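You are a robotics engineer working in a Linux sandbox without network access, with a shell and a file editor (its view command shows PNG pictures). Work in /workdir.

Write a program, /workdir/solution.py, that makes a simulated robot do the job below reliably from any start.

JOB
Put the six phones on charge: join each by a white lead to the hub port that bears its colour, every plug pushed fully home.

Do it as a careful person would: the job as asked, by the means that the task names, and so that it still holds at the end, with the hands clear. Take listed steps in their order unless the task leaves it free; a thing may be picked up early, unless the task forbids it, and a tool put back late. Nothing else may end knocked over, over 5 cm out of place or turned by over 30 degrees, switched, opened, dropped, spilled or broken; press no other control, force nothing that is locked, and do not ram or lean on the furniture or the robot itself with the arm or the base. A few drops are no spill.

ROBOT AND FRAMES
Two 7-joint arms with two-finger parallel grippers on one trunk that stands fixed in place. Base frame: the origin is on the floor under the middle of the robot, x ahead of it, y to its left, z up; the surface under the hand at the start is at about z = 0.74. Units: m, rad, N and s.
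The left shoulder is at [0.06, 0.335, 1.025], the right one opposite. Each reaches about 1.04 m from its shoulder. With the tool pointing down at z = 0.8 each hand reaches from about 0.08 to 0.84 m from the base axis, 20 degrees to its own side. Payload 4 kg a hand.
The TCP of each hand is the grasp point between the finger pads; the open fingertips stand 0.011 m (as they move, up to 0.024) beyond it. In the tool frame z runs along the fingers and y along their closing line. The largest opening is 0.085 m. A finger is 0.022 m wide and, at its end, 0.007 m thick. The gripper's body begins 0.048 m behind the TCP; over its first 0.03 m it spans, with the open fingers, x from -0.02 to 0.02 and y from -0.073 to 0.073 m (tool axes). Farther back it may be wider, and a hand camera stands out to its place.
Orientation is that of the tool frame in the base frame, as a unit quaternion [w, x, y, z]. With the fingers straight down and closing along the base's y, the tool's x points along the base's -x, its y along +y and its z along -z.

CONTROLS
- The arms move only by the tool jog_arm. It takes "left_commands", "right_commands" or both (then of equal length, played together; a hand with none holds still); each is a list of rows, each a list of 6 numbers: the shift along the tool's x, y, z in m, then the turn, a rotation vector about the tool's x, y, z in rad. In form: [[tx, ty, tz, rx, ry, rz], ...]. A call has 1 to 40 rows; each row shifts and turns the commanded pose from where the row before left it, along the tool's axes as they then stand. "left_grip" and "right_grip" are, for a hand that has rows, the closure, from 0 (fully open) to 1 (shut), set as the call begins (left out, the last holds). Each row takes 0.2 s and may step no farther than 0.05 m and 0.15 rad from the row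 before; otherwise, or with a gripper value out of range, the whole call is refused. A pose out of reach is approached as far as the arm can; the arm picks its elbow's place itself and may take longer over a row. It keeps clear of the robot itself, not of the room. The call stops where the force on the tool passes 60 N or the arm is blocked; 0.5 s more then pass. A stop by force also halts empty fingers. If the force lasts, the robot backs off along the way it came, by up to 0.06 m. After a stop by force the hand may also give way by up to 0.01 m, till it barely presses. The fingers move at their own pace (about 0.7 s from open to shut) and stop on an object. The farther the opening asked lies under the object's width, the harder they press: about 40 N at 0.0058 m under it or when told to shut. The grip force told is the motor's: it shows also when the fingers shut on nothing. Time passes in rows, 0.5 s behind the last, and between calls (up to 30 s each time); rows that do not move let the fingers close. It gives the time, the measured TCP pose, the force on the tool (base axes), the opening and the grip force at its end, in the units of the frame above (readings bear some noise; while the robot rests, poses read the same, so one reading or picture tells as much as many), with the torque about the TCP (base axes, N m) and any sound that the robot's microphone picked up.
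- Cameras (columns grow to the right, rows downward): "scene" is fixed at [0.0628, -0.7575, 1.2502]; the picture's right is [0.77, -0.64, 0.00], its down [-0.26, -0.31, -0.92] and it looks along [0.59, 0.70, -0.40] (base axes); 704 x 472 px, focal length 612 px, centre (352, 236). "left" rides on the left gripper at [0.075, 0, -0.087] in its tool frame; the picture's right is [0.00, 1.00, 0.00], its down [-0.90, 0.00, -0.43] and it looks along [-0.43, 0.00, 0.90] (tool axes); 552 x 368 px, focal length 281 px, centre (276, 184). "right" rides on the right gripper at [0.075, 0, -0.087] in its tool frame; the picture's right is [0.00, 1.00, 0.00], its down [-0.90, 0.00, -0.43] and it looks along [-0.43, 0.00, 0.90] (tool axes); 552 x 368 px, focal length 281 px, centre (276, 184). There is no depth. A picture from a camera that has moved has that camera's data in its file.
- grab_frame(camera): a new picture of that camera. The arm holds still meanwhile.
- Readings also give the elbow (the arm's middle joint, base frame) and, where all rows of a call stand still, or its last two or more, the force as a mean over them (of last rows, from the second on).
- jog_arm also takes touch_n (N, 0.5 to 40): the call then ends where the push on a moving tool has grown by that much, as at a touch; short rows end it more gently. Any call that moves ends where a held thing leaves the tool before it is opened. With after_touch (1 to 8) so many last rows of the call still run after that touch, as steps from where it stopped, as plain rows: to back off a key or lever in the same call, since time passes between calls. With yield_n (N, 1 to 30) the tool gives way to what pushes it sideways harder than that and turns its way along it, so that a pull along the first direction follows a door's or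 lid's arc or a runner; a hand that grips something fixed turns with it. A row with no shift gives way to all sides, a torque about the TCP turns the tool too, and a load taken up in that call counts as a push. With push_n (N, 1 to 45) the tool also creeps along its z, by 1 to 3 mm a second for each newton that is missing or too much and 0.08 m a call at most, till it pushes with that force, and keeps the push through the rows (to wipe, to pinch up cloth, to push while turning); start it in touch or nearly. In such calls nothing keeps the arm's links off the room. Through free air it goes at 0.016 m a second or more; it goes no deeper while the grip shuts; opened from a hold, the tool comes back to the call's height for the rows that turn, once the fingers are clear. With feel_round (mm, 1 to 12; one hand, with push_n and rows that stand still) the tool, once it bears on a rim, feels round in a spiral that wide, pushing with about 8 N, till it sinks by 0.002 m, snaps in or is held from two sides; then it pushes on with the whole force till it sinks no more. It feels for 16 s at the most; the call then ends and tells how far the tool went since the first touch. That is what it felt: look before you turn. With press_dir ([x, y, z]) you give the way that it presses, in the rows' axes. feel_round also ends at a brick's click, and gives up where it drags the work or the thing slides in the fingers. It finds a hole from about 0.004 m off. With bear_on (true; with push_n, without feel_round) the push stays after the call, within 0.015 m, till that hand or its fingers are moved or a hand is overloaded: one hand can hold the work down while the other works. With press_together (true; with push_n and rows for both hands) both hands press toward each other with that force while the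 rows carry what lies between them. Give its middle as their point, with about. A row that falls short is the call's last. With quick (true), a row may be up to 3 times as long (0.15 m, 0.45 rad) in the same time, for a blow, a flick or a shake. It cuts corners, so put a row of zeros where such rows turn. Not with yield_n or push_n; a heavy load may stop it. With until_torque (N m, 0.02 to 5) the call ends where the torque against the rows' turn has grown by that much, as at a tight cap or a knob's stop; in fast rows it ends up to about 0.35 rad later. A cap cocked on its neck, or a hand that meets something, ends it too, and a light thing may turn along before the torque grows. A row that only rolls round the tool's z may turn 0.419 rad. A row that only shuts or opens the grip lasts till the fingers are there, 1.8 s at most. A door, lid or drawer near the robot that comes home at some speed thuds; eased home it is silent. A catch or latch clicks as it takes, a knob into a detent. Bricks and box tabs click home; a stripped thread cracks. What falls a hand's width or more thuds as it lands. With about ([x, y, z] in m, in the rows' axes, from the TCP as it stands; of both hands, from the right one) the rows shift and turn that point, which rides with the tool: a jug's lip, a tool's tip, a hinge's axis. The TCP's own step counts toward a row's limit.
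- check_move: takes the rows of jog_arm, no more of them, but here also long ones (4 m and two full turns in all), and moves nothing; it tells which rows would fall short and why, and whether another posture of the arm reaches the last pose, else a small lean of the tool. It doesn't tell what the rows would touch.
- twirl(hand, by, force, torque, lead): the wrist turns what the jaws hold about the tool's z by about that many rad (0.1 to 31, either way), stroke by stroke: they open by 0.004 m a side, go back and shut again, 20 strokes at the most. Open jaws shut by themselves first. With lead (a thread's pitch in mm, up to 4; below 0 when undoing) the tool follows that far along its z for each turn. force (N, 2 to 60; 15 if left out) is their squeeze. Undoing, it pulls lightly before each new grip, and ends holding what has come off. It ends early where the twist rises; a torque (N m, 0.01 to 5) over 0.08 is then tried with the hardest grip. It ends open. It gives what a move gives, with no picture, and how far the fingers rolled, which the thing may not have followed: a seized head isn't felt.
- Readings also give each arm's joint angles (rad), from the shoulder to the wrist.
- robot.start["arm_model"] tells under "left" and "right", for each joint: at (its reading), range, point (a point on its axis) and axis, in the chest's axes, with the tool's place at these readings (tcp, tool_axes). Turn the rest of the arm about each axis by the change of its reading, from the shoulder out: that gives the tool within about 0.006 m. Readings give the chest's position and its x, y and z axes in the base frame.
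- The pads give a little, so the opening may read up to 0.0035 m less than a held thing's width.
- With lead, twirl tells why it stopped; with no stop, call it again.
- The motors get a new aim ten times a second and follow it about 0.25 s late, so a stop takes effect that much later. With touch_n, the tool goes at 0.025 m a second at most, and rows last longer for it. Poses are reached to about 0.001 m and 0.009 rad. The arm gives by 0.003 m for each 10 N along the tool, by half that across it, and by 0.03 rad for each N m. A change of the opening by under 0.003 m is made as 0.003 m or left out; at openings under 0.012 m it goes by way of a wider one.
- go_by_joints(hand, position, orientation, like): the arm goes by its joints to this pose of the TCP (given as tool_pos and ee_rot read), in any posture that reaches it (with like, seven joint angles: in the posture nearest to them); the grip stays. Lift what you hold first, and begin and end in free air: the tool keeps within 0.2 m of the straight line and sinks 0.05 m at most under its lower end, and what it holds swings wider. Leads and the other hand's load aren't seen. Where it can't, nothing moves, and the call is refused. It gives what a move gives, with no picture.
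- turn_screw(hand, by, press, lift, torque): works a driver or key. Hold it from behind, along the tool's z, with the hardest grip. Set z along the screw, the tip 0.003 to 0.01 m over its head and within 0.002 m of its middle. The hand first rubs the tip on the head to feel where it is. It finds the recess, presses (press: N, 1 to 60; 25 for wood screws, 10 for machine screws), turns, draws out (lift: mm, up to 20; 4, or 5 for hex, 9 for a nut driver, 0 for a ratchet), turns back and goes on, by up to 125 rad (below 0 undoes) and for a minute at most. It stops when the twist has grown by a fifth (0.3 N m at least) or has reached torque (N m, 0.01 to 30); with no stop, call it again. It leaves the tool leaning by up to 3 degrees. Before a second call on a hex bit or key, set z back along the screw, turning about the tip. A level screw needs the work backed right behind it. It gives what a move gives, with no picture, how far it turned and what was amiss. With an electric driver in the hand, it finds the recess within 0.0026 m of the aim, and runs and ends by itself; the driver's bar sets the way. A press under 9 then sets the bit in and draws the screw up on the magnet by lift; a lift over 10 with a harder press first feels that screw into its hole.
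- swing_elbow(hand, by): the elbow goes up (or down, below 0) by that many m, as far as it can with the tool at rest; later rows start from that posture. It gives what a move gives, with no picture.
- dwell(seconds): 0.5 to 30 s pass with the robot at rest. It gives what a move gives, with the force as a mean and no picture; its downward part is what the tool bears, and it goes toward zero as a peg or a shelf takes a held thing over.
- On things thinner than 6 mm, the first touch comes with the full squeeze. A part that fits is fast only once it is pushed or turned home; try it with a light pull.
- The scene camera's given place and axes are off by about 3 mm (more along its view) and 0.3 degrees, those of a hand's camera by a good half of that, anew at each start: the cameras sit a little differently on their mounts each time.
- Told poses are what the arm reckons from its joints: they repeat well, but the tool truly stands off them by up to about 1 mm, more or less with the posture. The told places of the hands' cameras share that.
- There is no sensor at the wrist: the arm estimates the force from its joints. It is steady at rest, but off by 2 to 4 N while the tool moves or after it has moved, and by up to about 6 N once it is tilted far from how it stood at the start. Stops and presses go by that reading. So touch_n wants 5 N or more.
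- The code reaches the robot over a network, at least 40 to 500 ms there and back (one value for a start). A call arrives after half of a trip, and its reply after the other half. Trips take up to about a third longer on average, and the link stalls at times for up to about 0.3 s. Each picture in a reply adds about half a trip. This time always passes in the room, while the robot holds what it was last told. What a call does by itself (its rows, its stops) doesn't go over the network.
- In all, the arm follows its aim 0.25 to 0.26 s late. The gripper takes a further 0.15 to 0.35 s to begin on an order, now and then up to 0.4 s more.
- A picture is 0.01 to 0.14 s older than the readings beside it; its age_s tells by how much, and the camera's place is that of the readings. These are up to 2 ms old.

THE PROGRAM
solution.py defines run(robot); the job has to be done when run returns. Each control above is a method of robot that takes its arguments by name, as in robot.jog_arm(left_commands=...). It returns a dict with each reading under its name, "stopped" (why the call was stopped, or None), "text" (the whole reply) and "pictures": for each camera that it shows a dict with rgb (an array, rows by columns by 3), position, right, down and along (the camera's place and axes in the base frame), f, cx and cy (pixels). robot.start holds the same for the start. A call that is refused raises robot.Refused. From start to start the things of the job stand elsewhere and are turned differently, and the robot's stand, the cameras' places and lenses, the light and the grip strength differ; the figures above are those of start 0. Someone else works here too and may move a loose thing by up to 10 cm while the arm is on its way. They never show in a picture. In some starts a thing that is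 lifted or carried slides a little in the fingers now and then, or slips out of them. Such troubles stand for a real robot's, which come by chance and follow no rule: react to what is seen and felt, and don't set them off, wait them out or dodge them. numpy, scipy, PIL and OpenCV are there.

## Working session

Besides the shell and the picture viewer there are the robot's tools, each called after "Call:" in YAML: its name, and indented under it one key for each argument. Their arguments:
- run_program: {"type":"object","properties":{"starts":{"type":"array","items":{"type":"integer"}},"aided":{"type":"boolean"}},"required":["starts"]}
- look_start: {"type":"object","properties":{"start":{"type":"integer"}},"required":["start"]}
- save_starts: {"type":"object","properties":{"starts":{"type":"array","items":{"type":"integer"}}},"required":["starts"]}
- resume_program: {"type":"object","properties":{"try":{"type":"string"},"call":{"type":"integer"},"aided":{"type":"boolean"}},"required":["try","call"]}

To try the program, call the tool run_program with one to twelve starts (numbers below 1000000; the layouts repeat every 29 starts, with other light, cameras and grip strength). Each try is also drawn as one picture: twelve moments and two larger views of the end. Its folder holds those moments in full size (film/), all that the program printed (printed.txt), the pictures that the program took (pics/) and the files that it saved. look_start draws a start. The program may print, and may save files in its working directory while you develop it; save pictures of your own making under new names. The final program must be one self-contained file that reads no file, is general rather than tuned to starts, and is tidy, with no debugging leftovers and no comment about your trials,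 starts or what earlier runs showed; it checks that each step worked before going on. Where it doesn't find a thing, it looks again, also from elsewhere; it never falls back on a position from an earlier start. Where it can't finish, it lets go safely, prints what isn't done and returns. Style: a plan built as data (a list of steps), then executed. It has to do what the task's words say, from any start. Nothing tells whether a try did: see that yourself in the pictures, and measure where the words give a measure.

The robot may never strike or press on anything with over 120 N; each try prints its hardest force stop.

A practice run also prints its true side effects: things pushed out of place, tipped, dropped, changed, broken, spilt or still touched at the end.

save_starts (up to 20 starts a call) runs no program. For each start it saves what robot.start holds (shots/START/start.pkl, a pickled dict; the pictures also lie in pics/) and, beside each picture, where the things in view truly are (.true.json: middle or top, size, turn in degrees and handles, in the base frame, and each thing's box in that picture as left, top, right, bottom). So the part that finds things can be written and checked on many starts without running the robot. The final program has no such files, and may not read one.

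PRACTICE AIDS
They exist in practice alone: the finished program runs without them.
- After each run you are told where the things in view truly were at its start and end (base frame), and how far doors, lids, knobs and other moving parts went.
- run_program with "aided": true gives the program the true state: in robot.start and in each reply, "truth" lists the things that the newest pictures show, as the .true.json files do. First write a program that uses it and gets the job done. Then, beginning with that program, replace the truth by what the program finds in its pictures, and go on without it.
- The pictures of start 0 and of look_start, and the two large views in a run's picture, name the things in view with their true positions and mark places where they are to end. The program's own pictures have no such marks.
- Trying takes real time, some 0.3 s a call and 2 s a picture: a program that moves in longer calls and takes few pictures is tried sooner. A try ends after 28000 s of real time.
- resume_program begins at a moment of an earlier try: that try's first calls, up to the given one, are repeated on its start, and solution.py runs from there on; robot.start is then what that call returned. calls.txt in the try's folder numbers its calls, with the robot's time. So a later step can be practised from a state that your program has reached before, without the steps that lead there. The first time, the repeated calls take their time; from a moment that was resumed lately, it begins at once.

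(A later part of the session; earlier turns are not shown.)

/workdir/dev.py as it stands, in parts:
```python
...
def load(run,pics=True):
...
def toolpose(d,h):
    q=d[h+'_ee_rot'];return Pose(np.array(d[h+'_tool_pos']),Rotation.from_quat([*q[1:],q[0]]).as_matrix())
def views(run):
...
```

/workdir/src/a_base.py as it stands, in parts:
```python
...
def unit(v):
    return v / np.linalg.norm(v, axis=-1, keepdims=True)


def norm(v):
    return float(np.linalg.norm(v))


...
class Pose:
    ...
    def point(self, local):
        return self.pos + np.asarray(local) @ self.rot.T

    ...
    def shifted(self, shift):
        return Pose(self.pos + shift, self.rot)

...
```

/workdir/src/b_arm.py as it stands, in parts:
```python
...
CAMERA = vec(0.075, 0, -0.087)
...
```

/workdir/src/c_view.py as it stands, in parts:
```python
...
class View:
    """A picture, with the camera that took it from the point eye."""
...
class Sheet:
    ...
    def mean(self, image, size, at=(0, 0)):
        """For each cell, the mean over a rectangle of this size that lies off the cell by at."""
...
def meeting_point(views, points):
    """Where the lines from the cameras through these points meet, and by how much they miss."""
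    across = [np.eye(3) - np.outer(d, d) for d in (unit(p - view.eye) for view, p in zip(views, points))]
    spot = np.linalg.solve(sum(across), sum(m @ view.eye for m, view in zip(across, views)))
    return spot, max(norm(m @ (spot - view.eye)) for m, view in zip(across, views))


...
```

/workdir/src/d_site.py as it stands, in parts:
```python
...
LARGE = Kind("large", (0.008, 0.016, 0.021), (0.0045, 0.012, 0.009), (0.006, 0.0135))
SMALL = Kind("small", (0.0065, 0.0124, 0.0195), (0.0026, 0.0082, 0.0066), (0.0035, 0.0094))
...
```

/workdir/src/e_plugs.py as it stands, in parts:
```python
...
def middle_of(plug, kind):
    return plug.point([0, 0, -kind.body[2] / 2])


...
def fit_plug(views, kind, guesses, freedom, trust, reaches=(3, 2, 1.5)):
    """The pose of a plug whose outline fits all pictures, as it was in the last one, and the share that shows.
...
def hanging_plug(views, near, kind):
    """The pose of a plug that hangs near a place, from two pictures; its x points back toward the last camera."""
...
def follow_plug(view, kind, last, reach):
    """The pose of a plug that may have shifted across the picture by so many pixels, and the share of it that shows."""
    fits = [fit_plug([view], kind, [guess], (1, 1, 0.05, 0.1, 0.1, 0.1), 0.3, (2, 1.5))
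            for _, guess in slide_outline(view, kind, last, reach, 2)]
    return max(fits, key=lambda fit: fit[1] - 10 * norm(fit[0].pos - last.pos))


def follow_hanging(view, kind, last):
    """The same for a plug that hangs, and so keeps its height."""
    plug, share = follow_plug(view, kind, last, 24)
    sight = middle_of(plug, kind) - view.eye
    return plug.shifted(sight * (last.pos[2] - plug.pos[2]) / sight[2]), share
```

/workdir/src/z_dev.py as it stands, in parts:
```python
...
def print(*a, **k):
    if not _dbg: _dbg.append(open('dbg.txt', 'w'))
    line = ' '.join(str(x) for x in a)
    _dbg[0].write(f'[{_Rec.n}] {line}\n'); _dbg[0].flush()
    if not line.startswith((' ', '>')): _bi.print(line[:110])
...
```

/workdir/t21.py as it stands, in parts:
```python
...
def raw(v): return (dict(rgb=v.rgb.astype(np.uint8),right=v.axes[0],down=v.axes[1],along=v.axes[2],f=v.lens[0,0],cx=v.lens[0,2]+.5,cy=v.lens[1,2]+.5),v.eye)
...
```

View /workdir/v/m1.png

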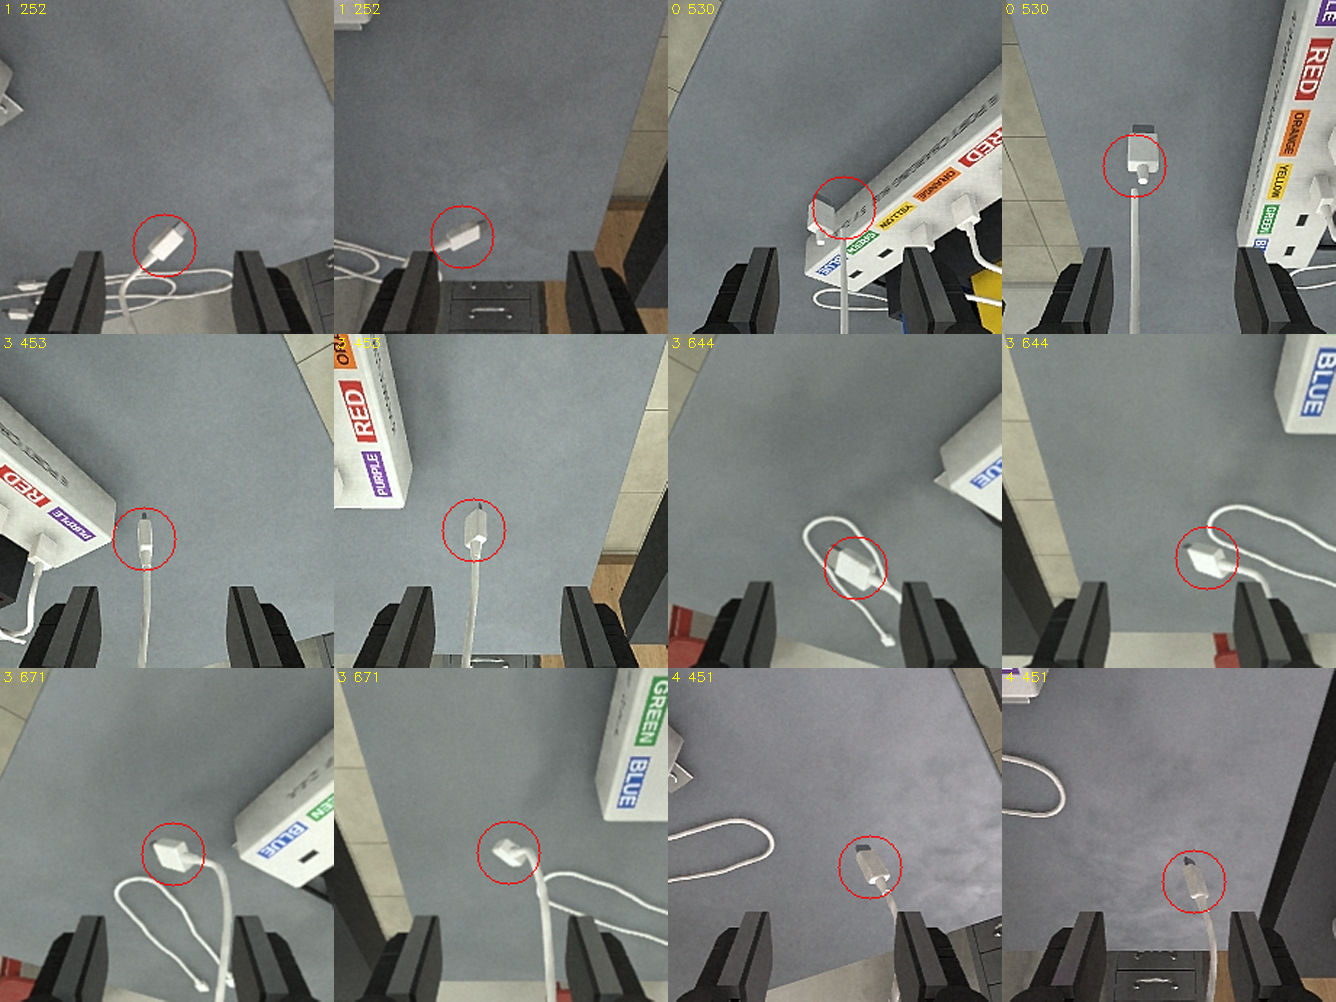

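```bash
cd /workdir && cat > t23.py <<'EOF'
from t21 import *
def takes(run):
    L=load('runs/'+run,False);V=views('runs/'+run);out=[]
    for k in range(len(V)-4):
        G=V[k:k+5];h=G[0][1];kind=LARGE if h=='left' else SMALL
        if all(g[1]==h for g in G) and all(abs(g[3][h+'_width']-.04)<.012 for g in G[:4]) and abs(G[4][3][h+'_width']-kind.body[1])<.002 and L[G[1][0]-1][0]=='dwell':
            tool=toolpose(G[3][3],h);T=[min([x for x in g[4] if x['name'].startswith(kind.name)],key=lambda x:norm(np.array(x['centre'])-tool.pos)) for g in G]
            P=toolpose(G[1][3],h);near=P.point(CAMERA)-.17*(Z-unit(P.rot[:,2]*(1,1,0)))
            p=hanging_plug([G[0][2],G[1][2]],near,kind)
            if p: out.append((run,G[1][0],kind.name,(p.pos,p.rot),[raw(g[2]) for g in G],T))
    return out
if __name__=='__main__':
  if not os.path.exists('/tmp/takes.pkl'):
    with Pool(2) as P: pickle.dump(sum(P.map(takes,['019_start0','019_start1','019_start3','019_start4','019_start7','016_start0','016_start1','016_start2'],1),[]),open('/tmp/takes.pkl','wb'))
  D=pickle.load(open('/tmp/takes.pkl','rb'));E={}
  for run,i,kn,p,R,T in D:
    kind=LARGE if kn=='large' else SMALL;V=[View(*r) for r in R];p=Pose(*p);C=[np.array(t['centre']) for t in T]
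    def err(name,q,k): E.setdefault(name,[]).append(np.append((q.point([0,0,-.011])-C[k])*1e3,np.degrees(np.arccos(-q.rot[2,2]))-(T[k].get('tilt') or 0)))
    err('far',p,1);E.setdefault('move near',[]).append(np.append((C[2]-C[1])*1e3,0));E.setdefault('move grip',[]).append(np.append((C[3]-C[2])*1e3,0))
    n1,s=follow_hanging(V[2],kind,p);err('near',n1,2);n2,s=follow_hanging(V[3],kind,n1);err('near2',n2,3)
    for name,idx in (('012',(0,1,2)),('12',(1,2)),('123',(1,2,3)),('0123',(0,1,2,3))):
        W=[V[k] for k in idx];G=[follow_plug(v,kind,p,24)[0] for v in W]
        m=meeting_point(W,[middle_of(g,kind) for g in G])[0];g=p.shifted(m-middle_of(p,kind))
        err('tri'+name,g,idx[-1]);q,sh=fit_plug(W,kind,[g]*len(W),[20]*6,.5,(2,1.5));err('fit'+name,q,idx[-1])
  for k,e in E.items():
    e=np.array(e);print(f'{k:10s} rms',np.sqrt((e**2).mean(0)).round(1),'mean z',e[:,2].mean().round(1),'max',np.abs(e).max(0).round(1),len(e))
EOF
export OMP_NUM_THREADS=1 OPENBLAS_NUM_THREADS=1; python3 t23.py
```

```text
far        rms [0.5 1.5 1.3 1. ] mean z -0.5 max [1.6 3.8 3.7 2.1] 53
move near  rms [0.2 0.2 0.2 0. ] mean z -0.1 max [1. 1. 1. 0.] 53
move grip  rms [1.3 1.5 0.1 0. ] mean z -0.0 max [7. 6. 1. 0.] 53
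near       rms [0.6 1.8 1.2 0.9] mean z -0.4 max [2.3 4.6 3.7 2. ] 53
near2      rms [0.9 2.4 1.3 1. ] mean z -0.4 max [3.9 7.9 3.7 2.8] 53
tri012     rms [0.5 1.  0.7 0.9] mean z 0.0 max [1.1 2.3 2.1 2.1] 53
fit012     rms [0.5 1.1 0.6 0.8] mean z 0.0 max [1.  2.2 1.5 2. ] 53
tri12      rms [0.5 1.7 1.3 0.9] mean z -0.1 max [1.2 5.1 3.9 2.1] 53
fit12      rms [0.5 1.3 0.8 1. ] mean z 0.2 max [1.2 3.4 1.6 2.1] 53
tri123     rms [1.2 2.  1.2 1.1] mean z -0.0 max [5.6 7.4 4.  2.9] 53
fit123     rms [0.9 1.4 0.9 1. ] mean z -0.3 max [5.3 3.4 3.2 2.8] 53
tri0123    rms [1.2 1.7 0.8 1.1] mean z 0.0 max [5.3 6.8 2.7 2.9] 53
fit0123    rms [1.1 1.6 0.8 0.8] mean z -0.2 max [5.4 5.9 2.8 2.8] 53
```

```bash
cd /workdir && awk '/plug into the purple port/{f=1} /pick a lead/{if(f)exit} f' runs/019_start1/dbg.txt | cut -c1-118 | tr -s ' ' | awk '/push/{printf "%s", substr($0,index($0,"push")+4); p=1; next} {if(p)print ""; p=0; print}' | cut -c1-420 | head -30;  awk '/plug into the green phone/{f=1} /green port/{if(f)exit} f' runs/019_start0/dbg.txt | grep -v "held\|REF" | tr -s ' ' | awk '/push/{printf "%s", substr($0,index($0,"push")+4); p=1; next} {if(p)print ""; p=0; print}' | cut -c1-300
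```

```text
[104] > plug into the purple port 235.4
[108] REFUSED go_by_joints it found no way there; nothing moved
[113] held 0.65 err [ 4.1 -0.9 -2.3] yaw 1 tilt 0/5 moved [ 0.2 -0.4 0.1] grip [ 0.9 0.4 -4.1] lean 35
[115] held 0.65 err [ 4.3 -0.7 -2.5] yaw 0 tilt 0/5 moved [ 0.1 -0. 0. ] grip [ 0.9 0.4 -4.2] lean 35
[115] hole [-0.2 -1.3 1.9]
[117] touch [ 0.4 -0.5 -2.2] [-1. -0.1 0.4] True
[120] held 0.54 err [ 3.1 -0.3 -2.6] yaw -0 tilt 0/9 moved [1.7 0.2 0.8] grip [-0. 0.2 -5.8] lean 35
[120] aim None 0.11
[122] touch [ 0.1 -1.5 0.8] [-0.9 0.8 0.4] True
[125] held 0.62 err [ 2.8 0. -2.4] yaw 0 tilt 0/9 moved [-0.8 0.3 -0.4] grip [ 0.4 -0. -5. ] lean 35
[125] aim [2.1 0.6 1.5] 0.28
 [ 0.2 -0.3 0.1] [0. 0. 4.] [ 0.2 -0.3 0. ] [0. 0. 9.] [ 0.1 -0.3 0. ] [-1. 2. 15.]
[133] held 0.65 err [ 3.5 -0.1 -1.8] yaw 0 tilt 0/10 moved [ 0. -0.2 0. ] grip [ 0.4 0.2 -5.1] lean 35
[133] aim [ 2. -0. -0.] 0.67
 [ 0.8 0.2 -0.5] [ 2. -0. 3.] [ 1. 0.1 -0.9] [3. 1. 9.] [ 2. -0.3 -3.1] [ 5. -0. 10.] [ 1.9 -0.3 -4.3] [ 3. 2. 17.] [ 1.9 -0.5 -5.5] [ 1. 2. 23.] [ 1.8 -0.5 -6.5] [ 0. 2. 28.] [ 1.8 -0.5 -6.5] [-2. 3. 37.] [ 1.9 -0.6 -6.7] [-3. 3. 44.] [ 1.6 -0.5 -7.1] [-5. 5. 52.]
[145] STUCK
[148] held 0.58 err [ 4.2 -0.6 -1.4] yaw 0 tilt 0/6 moved [-0.3 -0. -0.1] grip [ 0.5 0.2 -4.8] lean 35
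[148] aim [-0.7 -0.2 0.3] 0.62
[150] touch [-0.7 0.3 0.1] [-0.5 0.2 1. ] True
[153] held 0.6 err [ 3.4 0.2 -1.9] yaw -0 tilt 0/6 moved [0.1 0.1 0.1] grip [ 0.4 0.1 -4.9] lean 35
[153] aim [-0.4 0.2 -0. ] 0.61
 [-0. 0.3 -0.6] [ 0. -0. 2.] [ 1.4 0.1 -2.5] [2. 1. 5.] [ 1.3 -0.1 -3.9] [ 1. 1. 10.] [ 1.1 -0.6 -6.1] [ 1. 2. 13.]
[163] heard snap jog_arm 318.8
 [ 1.1 -0.5 -8.5] [-1. 2. 16.]
[583] > plug into the green phone 1040.4
[597] hole [-2.1 0.4 2.3]
[599] touch [ 0.3 -0.2 -2.7] [ 0.5 1.9 -1.6] True
[602] aim None 0.12
 [ 0.8 -0.1 0.3] [-1. 0. 2.] [ 0.9 -0.1 0.3] [-1. -0. 6.] [ 0.5 -0. 0.3] [-1. -1. 8.] [ 0.7 -0.1 0.2] [-2. -1. 12.] [1. 0. 0.4] [-3. -3. 15.]
[616] aim None 0.15
 [ 0.5 -0. 0.3] [-1. -0. 4.] [ 0.4 -0.1 0.3] [-0. -0. 7.] [ 0.6 -0.1 0.3] [-1. -1. 11.] [ 0.8 -0.1 0.4] [-2. -2. 15.]
[628] aim [ 5. 0.2 -0.3] 0.21
 [ 0.5 0.6 -0.1] [ 0. -0. 3.] [ 0. 0.6 -1.2] [ 0. -1. 7.] [ 0.2 0.4 -1.9] [0. 0. 9.] [ 0.2 0.2 -3.6] [-0. -1. 11.]
[635] heard snap jog_arm 1102.8
 [ 0.5 0.4 -6.4] [-0. -1. 14.] [ 0.6 0.4 -6.3] [-2. -2. 19.]
```

```bash
cd /workdir && wc -l src/*.py && cat src/a_base.py src/b_arm.py src/c_view.py
```

```text
  106 src/a_base.py
  236 src/b_arm.py
  147 src/c_view.py
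  137 src/d_site.py
  261 src/e_plugs.py
  204 src/f_hand.py
  376 src/g_job.py
   51 src/h_plan.py
   78 src/z_dev.py
 1596 total
"""Join six phones to the hub ports of their colours with six white leads.

For each phone a lead is lifted off the table by one plug, so that the other plug hangs straight
down. The second hand takes that plug, the first hand lets go and takes its own plug again as it
hangs. Both plugs then point down in the same known grip, and are pushed home one after the other.
"""
import functools
import heapq
import itertools
from dataclasses import dataclass

import cv2
import numpy as np
from scipy.optimize import least_squares, linear_sum_assignment
from scipy.spatial.transform import Rotation

MM = 0.001
X, Y, Z = np.eye(3)


class Setback(Exception):
    """A step did not work out."""


class NoWay(Setback):
    """The arm has no safe way to a pose."""


class Slipped(Setback):
    """A plug has left the fingers."""


# ---------------------------------------------------------------- geometry

def vec(*values):
    return np.array(values, float)


def unit(v):
    return v / np.linalg.norm(v, axis=-1, keepdims=True)


def norm(v):
    return float(np.linalg.norm(v))


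def turn(axis, degrees):
    return Rotation.from_rotvec(axis * np.radians(degrees)).as_matrix()


def wrap(angle, period=360.0):
    return (angle + period / 2) % period - period / 2


def bearing(v):
    return float(np.degrees(np.arctan2(v[1], v[0])))


def along(heading):
    return turn(Z, heading) @ X


def underhand(heading, lean):
    """Tool axes with the fingers leaning from straight down toward a heading, camera beneath."""
    return turn(Z, heading) @ turn(Y, -lean) @ np.diag([-1.0, 1.0, -1.0])


def overhand(heading, lean):
    """The same with the camera on top."""
    return underhand(heading, lean) @ turn(Z, 180)


@dataclass
class Pose:
    pos: np.ndarray
    rot: np.ndarray

    def point(self, local):
        return self.pos + np.asarray(local) @ self.rot.T

    def local(self, point):
        return (np.asarray(point) - self.pos) @ self.rot

    def __mul__(self, inner):
        return Pose(self.point(inner.pos), self.rot @ inner.rot)

    def inverse(self):
        return Pose(-self.pos @ self.rot, self.rot.T)

    def shifted(self, shift):
        return Pose(self.pos + shift, self.rot)

    def backed(self, distance):
        return self.shifted(-distance * self.rot[:, 2])

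    def turned(self, rot, about):
        return Pose(about + rot @ (self.pos - about), rot @ self.rot)

    def turn_to(self, other):
        return Rotation.from_matrix(self.rot.T @ other.rot).as_rotvec()

    def toward(self, other, share):
        part = Rotation.from_rotvec(share * self.turn_to(other)).as_matrix()
        return Pose(self.pos + share * (other.pos - self.pos), self.rot @ part)


# ---------------------------------------------------------------- arms

WRIST = 0.3095          # from the middle of the wrist to the TCP
FULL_OPENING = 0.085
CAMERA = vec(0.075, 0, -0.087)
FINGER_END = 0.024      # how far the nearly shut fingers stand beyond the TCP
PAD_HALF = 0.011


def zyz_angles(rot):
    """Both sets of z-y-z angles of a stack of rotations."""
    a = np.arctan2(rot[:, 1, 2], rot[:, 0, 2])
    b = np.arccos(np.clip(rot[:, 2, 2], -1, 1))
    c = np.arctan2(rot[:, 2, 1], -rot[:, 2, 0])
    return np.stack([a, b, c], 1), np.stack([a + np.pi, -b, c + np.pi], 1)


class Arm:
    """Kinematics and rough shape of one arm; all methods work on stacks of postures."""

    SWIVELS = np.radians(np.arange(-72, 73, 12))
    # Balls that cover the wrist and the gripper: x, y, z in the tool frame, and radius.
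    HAND = np.array([
        [0, 0, -0.265, 0.046], [0, 0, -0.215, 0.046], [0, 0, -0.17, 0.046], [0, 0, -0.125, 0.042],
        [0.055, 0.025, -0.165, 0.025], [0.055, -0.025, -0.165, 0.025], [0.08, 0, -0.1, 0.022],
        [-0.048, 0, -0.11, 0.02], [0, 0.025, -0.085, 0.036], [0, -0.025, -0.085, 0.036],
        [0, 0.046, -0.052, 0.021], [0, -0.046, -0.052, 0.021]])

    def __init__(self, model, chest):
        self.low, self.high = np.array(model["range"]).T
        self.points = np.array(model["point"]) + chest
        self.axes = unit(np.array(model["axis"]))
        self.tcp = np.array(model["tcp"]) + chest
        self.tool = Rotation.from_matrix(np.array(model["tool_axes"]).T).as_matrix()
        upright = self.chain(-np.array([model["at"]]))
        self.tcp, self.tool, self.points, self.axes = (part[0] for part in upright)
        self.shoulder = self.points[1]
        self.upper = self.points[3, 2] - self.points[1, 2]
        self.fore = self.points[5, 2] - self.points[3, 2]

    def chain(self, q):
        """TCP, tool axes, joint points and joint axes."""
        rot, shift = np.tile(np.eye(3), (len(q), 1, 1)), np.zeros((len(q), 3))
        points, axes = [], []
        for point, axis, angle in zip(self.points, self.axes, q.T):
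            points.append(rot @ point + shift)
            axes.append(rot @ axis)
            k = np.cross(np.eye(3), axis)
            angle = angle[:, None, None]
            rot = rot @ (np.eye(3) + np.sin(angle) * k + (1 - np.cos(angle)) * (k @ k))
            shift = points[-1] - rot @ point
        return rot @ self.tcp + shift, rot @ self.tool, np.stack(points, 1), np.stack(axes, 1)

    def _miss(self, q, pose):
        tcp, tool, points, axes = self.chain(q)
        twist = Rotation.from_matrix(pose.rot @ tool.transpose(0, 2, 1)).as_rotvec()
        jacobian = np.concatenate([np.cross(axes, tcp[:, None] - points), 0.3 * axes], 2)
        return np.hstack([pose.pos - tcp, 0.3 * twist]), jacobian.transpose(0, 2, 1)

    def postures(self, pose):
        """Postures that reach a pose, and how awkward each one is."""
        reach = pose.backed(WRIST).pos - self.shoulder
        span, out = norm(reach), unit(reach)
        if not 0.24 < span < self.upper + self.fore - 0.004:
            return np.zeros((0, 7)), np.zeros(0)
        mid = (self.upper ** 2 - self.fore ** 2 + span ** 2) / (2 * span)
        up = unit(Z - out * out[2])
        circle = np.outer(np.cos(self.SWIVELS), up) + np.outer(np.sin(self.SWIVELS), np.cross(up, out))
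        elbow = mid * out + np.sqrt(self.upper ** 2 - mid ** 2) * circle
        upper, fore = unit(elbow), unit(reach - elbow)
        hinge = unit(np.cross(upper, fore))
        at_shoulder = np.stack([np.cross(hinge, upper), hinge, upper], 2)
        at_elbow = np.stack([np.cross(hinge, fore), hinge, fore], 2)
        at_wrist = at_elbow.transpose(0, 2, 1) @ pose.rot @ self.tool.T
        bend = np.arccos((upper * fore).sum(1))[:, None]
        q = np.vstack([np.hstack([a, bend, b])
                       for a in zyz_angles(at_shoulder) for b in zyz_angles(at_wrist)])
        q = wrap(q * np.sign(self.axes.sum(1)), 2 * np.pi)
        for _ in range(5):
            miss, jac = self._miss(q, pose)
            pull = np.linalg.solve(jac @ jac.transpose(0, 2, 1) + 1e-4 * np.eye(6), miss[..., None])
            q = q + np.clip((jac.transpose(0, 2, 1) @ pull)[..., 0], -0.2, 0.2)
        miss, jac = self._miss(q, pose)
        room = np.minimum(q - self.low, self.high - q)
        agility = np.linalg.svd(jac, compute_uv=False)[:, -1]
        cost = (12 * (np.maximum(0, 0.45 - room) ** 2).sum(1) + 1.2 * np.tile(self.SWIVELS, 4) ** 2
                + 20 * np.maximum(0, 0.08 - agility) + 0.05 * (q[:, [2, 4]] ** 2).sum(1) + 0.3 * (q[:, 5] < 0))
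        good = (np.linalg.norm(miss, axis=1) < 0.5 * MM) & (room.min(1) > 0.04)
        return q[good], cost[good]

    def balls(self, q, opening):
        """Middles and radii of balls that cover the arm."""
        tcp, tool, points, _ = self.chain(q)
        side = opening / 2
        end = FINGER_END - 0.013 * (opening / FULL_OPENING) ** 3
        fingers = [[x, sign * (side + out), end + z, radius] for sign in (1, -1) for x, out, z, radius in (
            (0, 0.014, -0.048, 0.016), (0, 0.007, -0.025, 0.012),
            (0.006, 0.003, -0.005, 0.005), (-0.006, 0.003, -0.005, 0.005))]
        hand = np.vstack([self.HAND, fingers])
        links = [points[:, a] + share * (points[:, b] - points[:, a])
                 for a, b in ((1, 3), (3, 5)) for share in (0.25, 0.5, 0.75, 1)]
        middles = np.concatenate([np.stack(links, 1), tcp[:, None] + hand[:, :3] @ tool.transpose(0, 2, 1)], 1)
        return middles, np.concatenate([np.full(len(links), 0.052), hand[:, 3]])


@dataclass
class Block:
    """A box to keep clear of: its corners in a frame, and the gap wanted."""
    frame: Pose
    low: tuple
    high: tuple
    gap: float

    def distance(self, points):
        local = self.frame.local(points)
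        outside = np.maximum(self.low - local, local - self.high)
        return np.linalg.norm(np.maximum(outside, 0), axis=-1) + np.minimum(outside.max(-1), 0)


BASE = Pose(np.zeros(3), np.eye(3))
TRUNK = Block(BASE, (-0.09, -0.04, 0), (-0.02, 0.04, 1.8), 0.04)
ARM_GAP = 0.03


class Planner:
    """Finds chains of postures between which an arm can go by its joints without touching anything."""

    # Ways that are tried: the number of legs, how far the hand rises midway, and how far the fingers are raised.
    BENDS = ((1, 0, 0), (2, 0, 0), (3, 0, 0), (2, 0.08, 0), (3, 0, 25), (4, 0, 45), (4, 0.06, 0), (6, 0, 0),
             (6, 0, 25), (6, 0, 50), (6, -0.08, 30), (4, 0.16, 0))

    def __init__(self, arm, opening, blocks, other_balls, sway):
        self.arm, self.opening, self.blocks, self.other = arm, opening, blocks, other_balls
        self.sway = sway    # by how much more than needed the tool may turn on its way
        self.gaps = np.array([block.gap for block in blocks] + [ARM_GAP, ARM_GAP])

    def clearance(self, q):
        """For each posture: the gap to each block, to the other arm, and from the hand to its own shoulder."""
        middles, radii = self.arm.balls(q, self.opening)
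        gaps = [(block.distance(middles) - radii).min(1) for block in self.blocks]
        column = self.arm.shoulder - np.outer([0, 0.08, 0.16, 0.24], Z)
        for first, (others, sizes) in ((0, self.other), (7, (column, np.full(4, 0.055)))):
            apart = np.linalg.norm(middles[:, first:, None] - others, axis=-1)
            gaps.append((apart - radii[first:, None] - sizes).min((1, 2)))
        return np.stack(gaps, 1)

    def postures(self, pose):
        q, cost = self.arm.postures(pose)
        if not len(q):
            return q, cost
        gaps = self.clearance(q)
        cost = cost + 25 * np.maximum(0, self.gaps - gaps).sum(1)
        free = gaps.min(1) > -2 * MM
        return q[free], cost[free]

    def effort(self, *poses):
        """How awkward it is to reach all these poses; infinite where one is out of reach."""
        return sum(self.postures(pose)[1].min(initial=np.inf) for pose in poses)

    def _passes(self, q0, q1, stray, tether):
        q = np.linspace(q0, q1, int(np.abs(q1 - q0).max() / 0.06) + 3)
        tcp, tool = self.arm.chain(q)[:2]
        line = tcp[-1] - tcp[0]
        share = np.clip((tcp - tcp[0]) @ line / (line @ line + 1e-9), 0, 1)
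        if np.linalg.norm(tcp - tcp[0] - np.outer(share, line), axis=1).max() > stray:
            return False
        if tcp[:, 2].min() < min(tcp[0, 2], tcp[-1, 2]) - 0.04:
            return False
        turned = [np.arccos(np.clip(((tool * end).sum((1, 2)) - 1) / 2, -1, 1)) for end in (tool[0], tool[-1])]
        if (turned[0] + turned[1] - turned[0][-1]).max() > self.sway:
            return False
        if tether is not None:
            stretch = np.linalg.norm(tcp - tether[0], axis=1)
            if stretch.max() > max(tether[1], stretch[0] + 0.01):
                return False
        gaps = self.clearance(q)
        return bool((gaps >= np.minimum(self.gaps, np.minimum(gaps[0], gaps[-1])) - 4 * MM).all())

    def _through(self, q0, layers, passes):
        """The cheapest chain of postures, one from each layer, whose legs all pass; None if none is found."""
        layers, edges, tested = [(q0[None], 0)] + layers, [], {}
        for (a, _), (b, cost) in zip(layers, layers[1:]):
            change = np.abs(a[:, None] - b)
            edges.append(0.6 * change.max(2) + 0.1 * change.sum(2) + cost * (1 if b is layers[-1][0] else 0.3))
        for _ in range(25 * len(edges)):
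            picks, total = cheapest_chain(edges)
            if np.isinf(total):
                break
            for k, edge in enumerate(zip(picks, picks[1:])):
                if (k, edge) not in tested:
                    tested[k, edge] = passes(layers[k][0][edge[0]], layers[k + 1][0][edge[1]])
                if not tested[k, edge]:
                    edges[k][edge] = np.inf
                    break
            else:
                return [q[pick] for (q, _), pick in zip(layers[1:], picks[1:])]
        return None

    def route(self, start, q0, goal, stray, tether, then=None):
        """Poses and postures to go through, the goal last; from there the pose then is to be easy to reach.

        Stray is how far the hand may leave the straight line; tether is a point and how far it may get from it."""
        if tether is not None and norm(goal.pos - tether[0]) > max(tether[1], norm(start.pos - tether[0])):
            raise NoWay("the lead is too short")
        ends, cost = self.postures(goal)
        later, more = self.arm.postures(then or goal)
        if then and len(later):
            cost = 0.5 * cost + (1.5 * np.abs(ends[:, None] - later).max(2, initial=0) + more).min(1)
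        for slack, (legs, rise, lean) in itertools.product((1, 5) if len(ends) else (), self.BENDS):
            poses = []
            for share in np.arange(1, legs) / legs:
                pose, bulge = start.toward(goal, share), np.sin(np.pi * share)
                lifted = turn(unit(np.cross(pose.rot[:, 2], Z) + 1e-9), lean * bulge)
                poses.append(Pose(pose.pos + rise * bulge * Z, lifted @ pose.rot))
            easy = cost < cost.min() + slack
            layers = [self.postures(pose) for pose in poses] + [(ends[easy], cost[easy])]
            if all(len(q) for q, _ in layers):
                chain = self._through(q0, layers, lambda a, b: self._passes(a, b, stray, tether))
                if chain:
                    return list(zip(poses + [goal], chain))
        raise NoWay(f"no safe way to {np.round(goal.pos, 3)}")


def cheapest_chain(edges):
    """The cheapest way through layers that are joined by these tables of costs."""
    total, parents = np.zeros(1), []
    for table in edges:
        through = total[:, None] + table
        parents.append(through.argmin(0))
        total = through.min(0)
    picks = [int(total.argmin())]
    for parent in reversed(parents):
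        picks.append(int(parent[picks[-1]]))
    return picks[::-1], float(total.min())


# ---------------------------------------------------------------- pictures

class View:
    """A picture, with the camera that took it from the point eye."""

    def __init__(self, shot, eye):
        self.rgb = shot["rgb"].astype(np.float32)
        self.grey = self.rgb @ np.float32([0.5, 0.35, 0.15])
        self.axes = np.array([shot["right"], shot["down"], shot["along"]])
        self.eye = eye
        self.lens = np.array([[shot["f"], 0, shot["cx"] - 0.5], [0, shot["f"], shot["cy"] - 0.5], [0, 0, 1]])

    def edge_ways(self):
        """For each pixel a vector at twice the angle of the slope there; its length is near 1 on any clear edge."""
        smooth = cv2.GaussianBlur(self.rgb, (0, 0), 0.7)
        slope = cv2.Sobel(smooth, -1, 1, 0) + 1j * cv2.Sobel(smooth, -1, 0, 1)
        power = (np.abs(slope) ** 2).sum(2)
        scale = np.maximum(power, 0.5 * cv2.dilate(power, np.ones((3, 3)))) + 3 * np.percentile(power, 40) + 30
        ways = (slope ** 2).sum(2) / scale
        return np.dstack([ways.real, ways.imag]).astype(np.float32)

    def project(self, points):
        seen = (np.asarray(points) - self.eye) @ (self.lens @ self.axes).T
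        return seen[..., :2] / seen[..., 2:]

    def sees(self, point, border=6):
        pixel, size = self.project(point), vec(*self.grey.shape[::-1])
        return (point - self.eye) @ self.axes[2] > 0 and (pixel > border).all() and (pixel < size - border).all()

    def sample(self, pixels):
        u, v = np.moveaxis(pixels.astype(np.float32), -1, 0)
        return cv2.remap(self.rgb, u, v, cv2.INTER_CUBIC, borderMode=cv2.BORDER_REPLICATE)

    def flatten(self, sheet, image=None):
        """The picture as if painted on a sheet; black where the sheet is out of view."""
        rays = np.column_stack([sheet.step * sheet.frame.rot[:, 1], sheet.step * sheet.frame.rot[:, 0],
                                sheet.point(0, 0) - self.eye])
        return cv2.warpPerspective(self.rgb if image is None else image, self.lens @ self.axes @ rays,
                                   sheet.shape[::-1], flags=cv2.INTER_LINEAR | cv2.WARP_INVERSE_MAP)


class Sheet:
    """A grid round the origin of a frame: rows run along the frame's x, columns along its y."""

    def __init__(self, frame, half_x, half_y, step):
        self.frame, self.step = frame, step
        self.middle = np.round(vec(half_x, half_y) / step).astype(int)
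        self.shape = tuple(int(n) for n in 2 * self.middle + 1)

    def point(self, row, column):
        return self.frame.point(np.append((vec(row, column) - self.middle) * self.step, 0))

    def mean(self, image, size, at=(0, 0)):
        """For each cell, the mean over a rectangle of this size that lies off the cell by at."""
        def comb(length):
            cells = length / self.step
            reach = int(np.ceil(cells / 2 - 0.5))
            weights = np.clip(cells / 2 + 0.5 - np.abs(np.arange(-reach, reach + 1)), 0, 1)
            return (weights / weights.sum()).astype(np.float32)
        means = cv2.sepFilter2D(image, -1, comb(size[1]), comb(size[0]))
        if at == (0, 0):
            return means
        shift = np.float32([[1, 0, -at[1] / self.step], [0, 1, -at[0] / self.step]])
        return cv2.warpAffine(means, shift, self.shape[::-1])

    def only_middle(self, score, reach):
        """The score with all that lies farther than reach from the origin made worthless."""
        steps = int(reach / self.step)
        window = tuple(slice(middle - steps, middle + steps + 1) for middle in self.middle)
        kept = np.full(self.shape, score.min())
        kept[window] = score[window]
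        return kept

    def peak(self, score):
        """The place and the height of the highest score."""
        row, column = np.unravel_index(score.argmax(), score.shape)
        shifts = []
        for line, k in ((score[:, column], row), (score[row], column)):
            a, b, c = line[k - 1:k + 2] if 0 < k < len(line) - 1 else (0, 1, 0)
            shifts.append(0.5 * (c - a) / max(2 * b - a - c, 1e-9))
        return self.point(row + shifts[0], column + shifts[1]), float(score[row, column])


def meeting_point(views, points):
    """Where the lines from the cameras through these points meet, and by how much they miss."""
    across = [np.eye(3) - np.outer(d, d) for d in (unit(p - view.eye) for view, p in zip(views, points))]
    spot = np.linalg.solve(sum(across), sum(m @ view.eye for m, view in zip(across, views)))
    return spot, max(norm(m @ (spot - view.eye)) for m, view in zip(across, views))


def saturation(rgb):
    return (rgb.max(-1) - rgb.min(-1)) / (rgb.max(-1) + 25)


def seek_edges(view, starts, ends, brighter, reach, trust=1.0):
    """Look across short stretches for an edge that, with this much trust, is brighter on the side of these points.

    Gives the pixel where each edge was found, its normal, and how steep it is."""
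    a, b = view.project(starts), view.project(ends)
    middle = (a + b) / 2
    normal = unit(b - a) @ np.array([[0.0, 1], [-1, 0]])
    normal *= np.sign(((view.project(brighter) - middle) * normal).sum(1))[:, None]
    steps = np.arange(-reach - 0.75, reach + 0.76, 0.25)
    profile = np.mean([view.sample((middle + share * (b - a))[:, None] + steps[:, None] * normal[:, None])
                       for share in (-0.4, -0.2, 0, 0.2, 0.4)], 0)
    change = profile[:, 6:] - profile[:, :-6]
    slope = np.sqrt((change ** 2).mean(2)) * np.where(change.sum(2) > 0, 1, 1 - np.reshape(trust, (-1, 1)))
    before, top, after = slope[:, :-2], slope[:, 1:-1], slope[:, 2:]
    crests = top * ((top >= before) & (top >= after))
    best = (np.sqrt(crests) * np.exp(-0.5 * (steps[4:-4] / reach) ** 2)).argmax(1)
    before, top, after, crest = (part[np.arange(len(best)), best] for part in (before, top, after, crests))
    nudge = np.clip(0.5 * (after - before) / np.maximum(2 * top - before - after, 1e-6), -1, 1)
    return middle + (steps[best + 4] + 0.25 * nudge)[:, None] * normal, normal, crest


def stretches(start, end, count):
    """A line cut into equal stretches: their starts and their ends."""
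    cuts = np.linspace(start, end, count + 1)
    return cuts[:-1], cuts[1:]


def find_mount(shot, tool):
    """The camera's place in the tool frame, from the grey strips on the sides of the open fingers."""
    inner, outer, rear = 44.35 * MM, 49.52 * MM, -26.06 * MM
    pieces, brighter = [], []
    for side in (1, -1):
        for start, end, count in (((inner, rear + 0.002), (inner, rear + 0.03), 8),
                                  ((outer, rear + 0.002), (outer, rear + 0.02), 5),
                                  ((inner + 0.0008, rear), (outer - 0.0008, rear), 3)):
            pieces.append(stretches(*(vec(PAD_HALF, side * y, z) for y, z in (start, end)), count))
            brighter += [vec(PAD_HALF, side * (inner + outer) / 2, rear + 0.015)] * count
    starts, ends = (tool.point(np.vstack(part)) for part in zip(*pieces))
    view = View(shot, tool.point(CAMERA))

    def misses(shift):
        view.eye = tool.point(CAMERA + shift * MM)
        return ((view.project((starts + ends) / 2) - pixels) * normals).sum(1)

    shift = np.zeros(3)
    for reach in (12, 5, 2):
        view.eye = tool.point(CAMERA + shift * MM)
        pixels, normals, _ = seek_edges(view, starts, ends, tool.point(brighter), reach)
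        shift = least_squares(misses, shift, loss="cauchy", f_scale=reach / 4).x
    return CAMERA + shift * MM if np.median(np.abs(misses(shift))) < 0.4 else None
```

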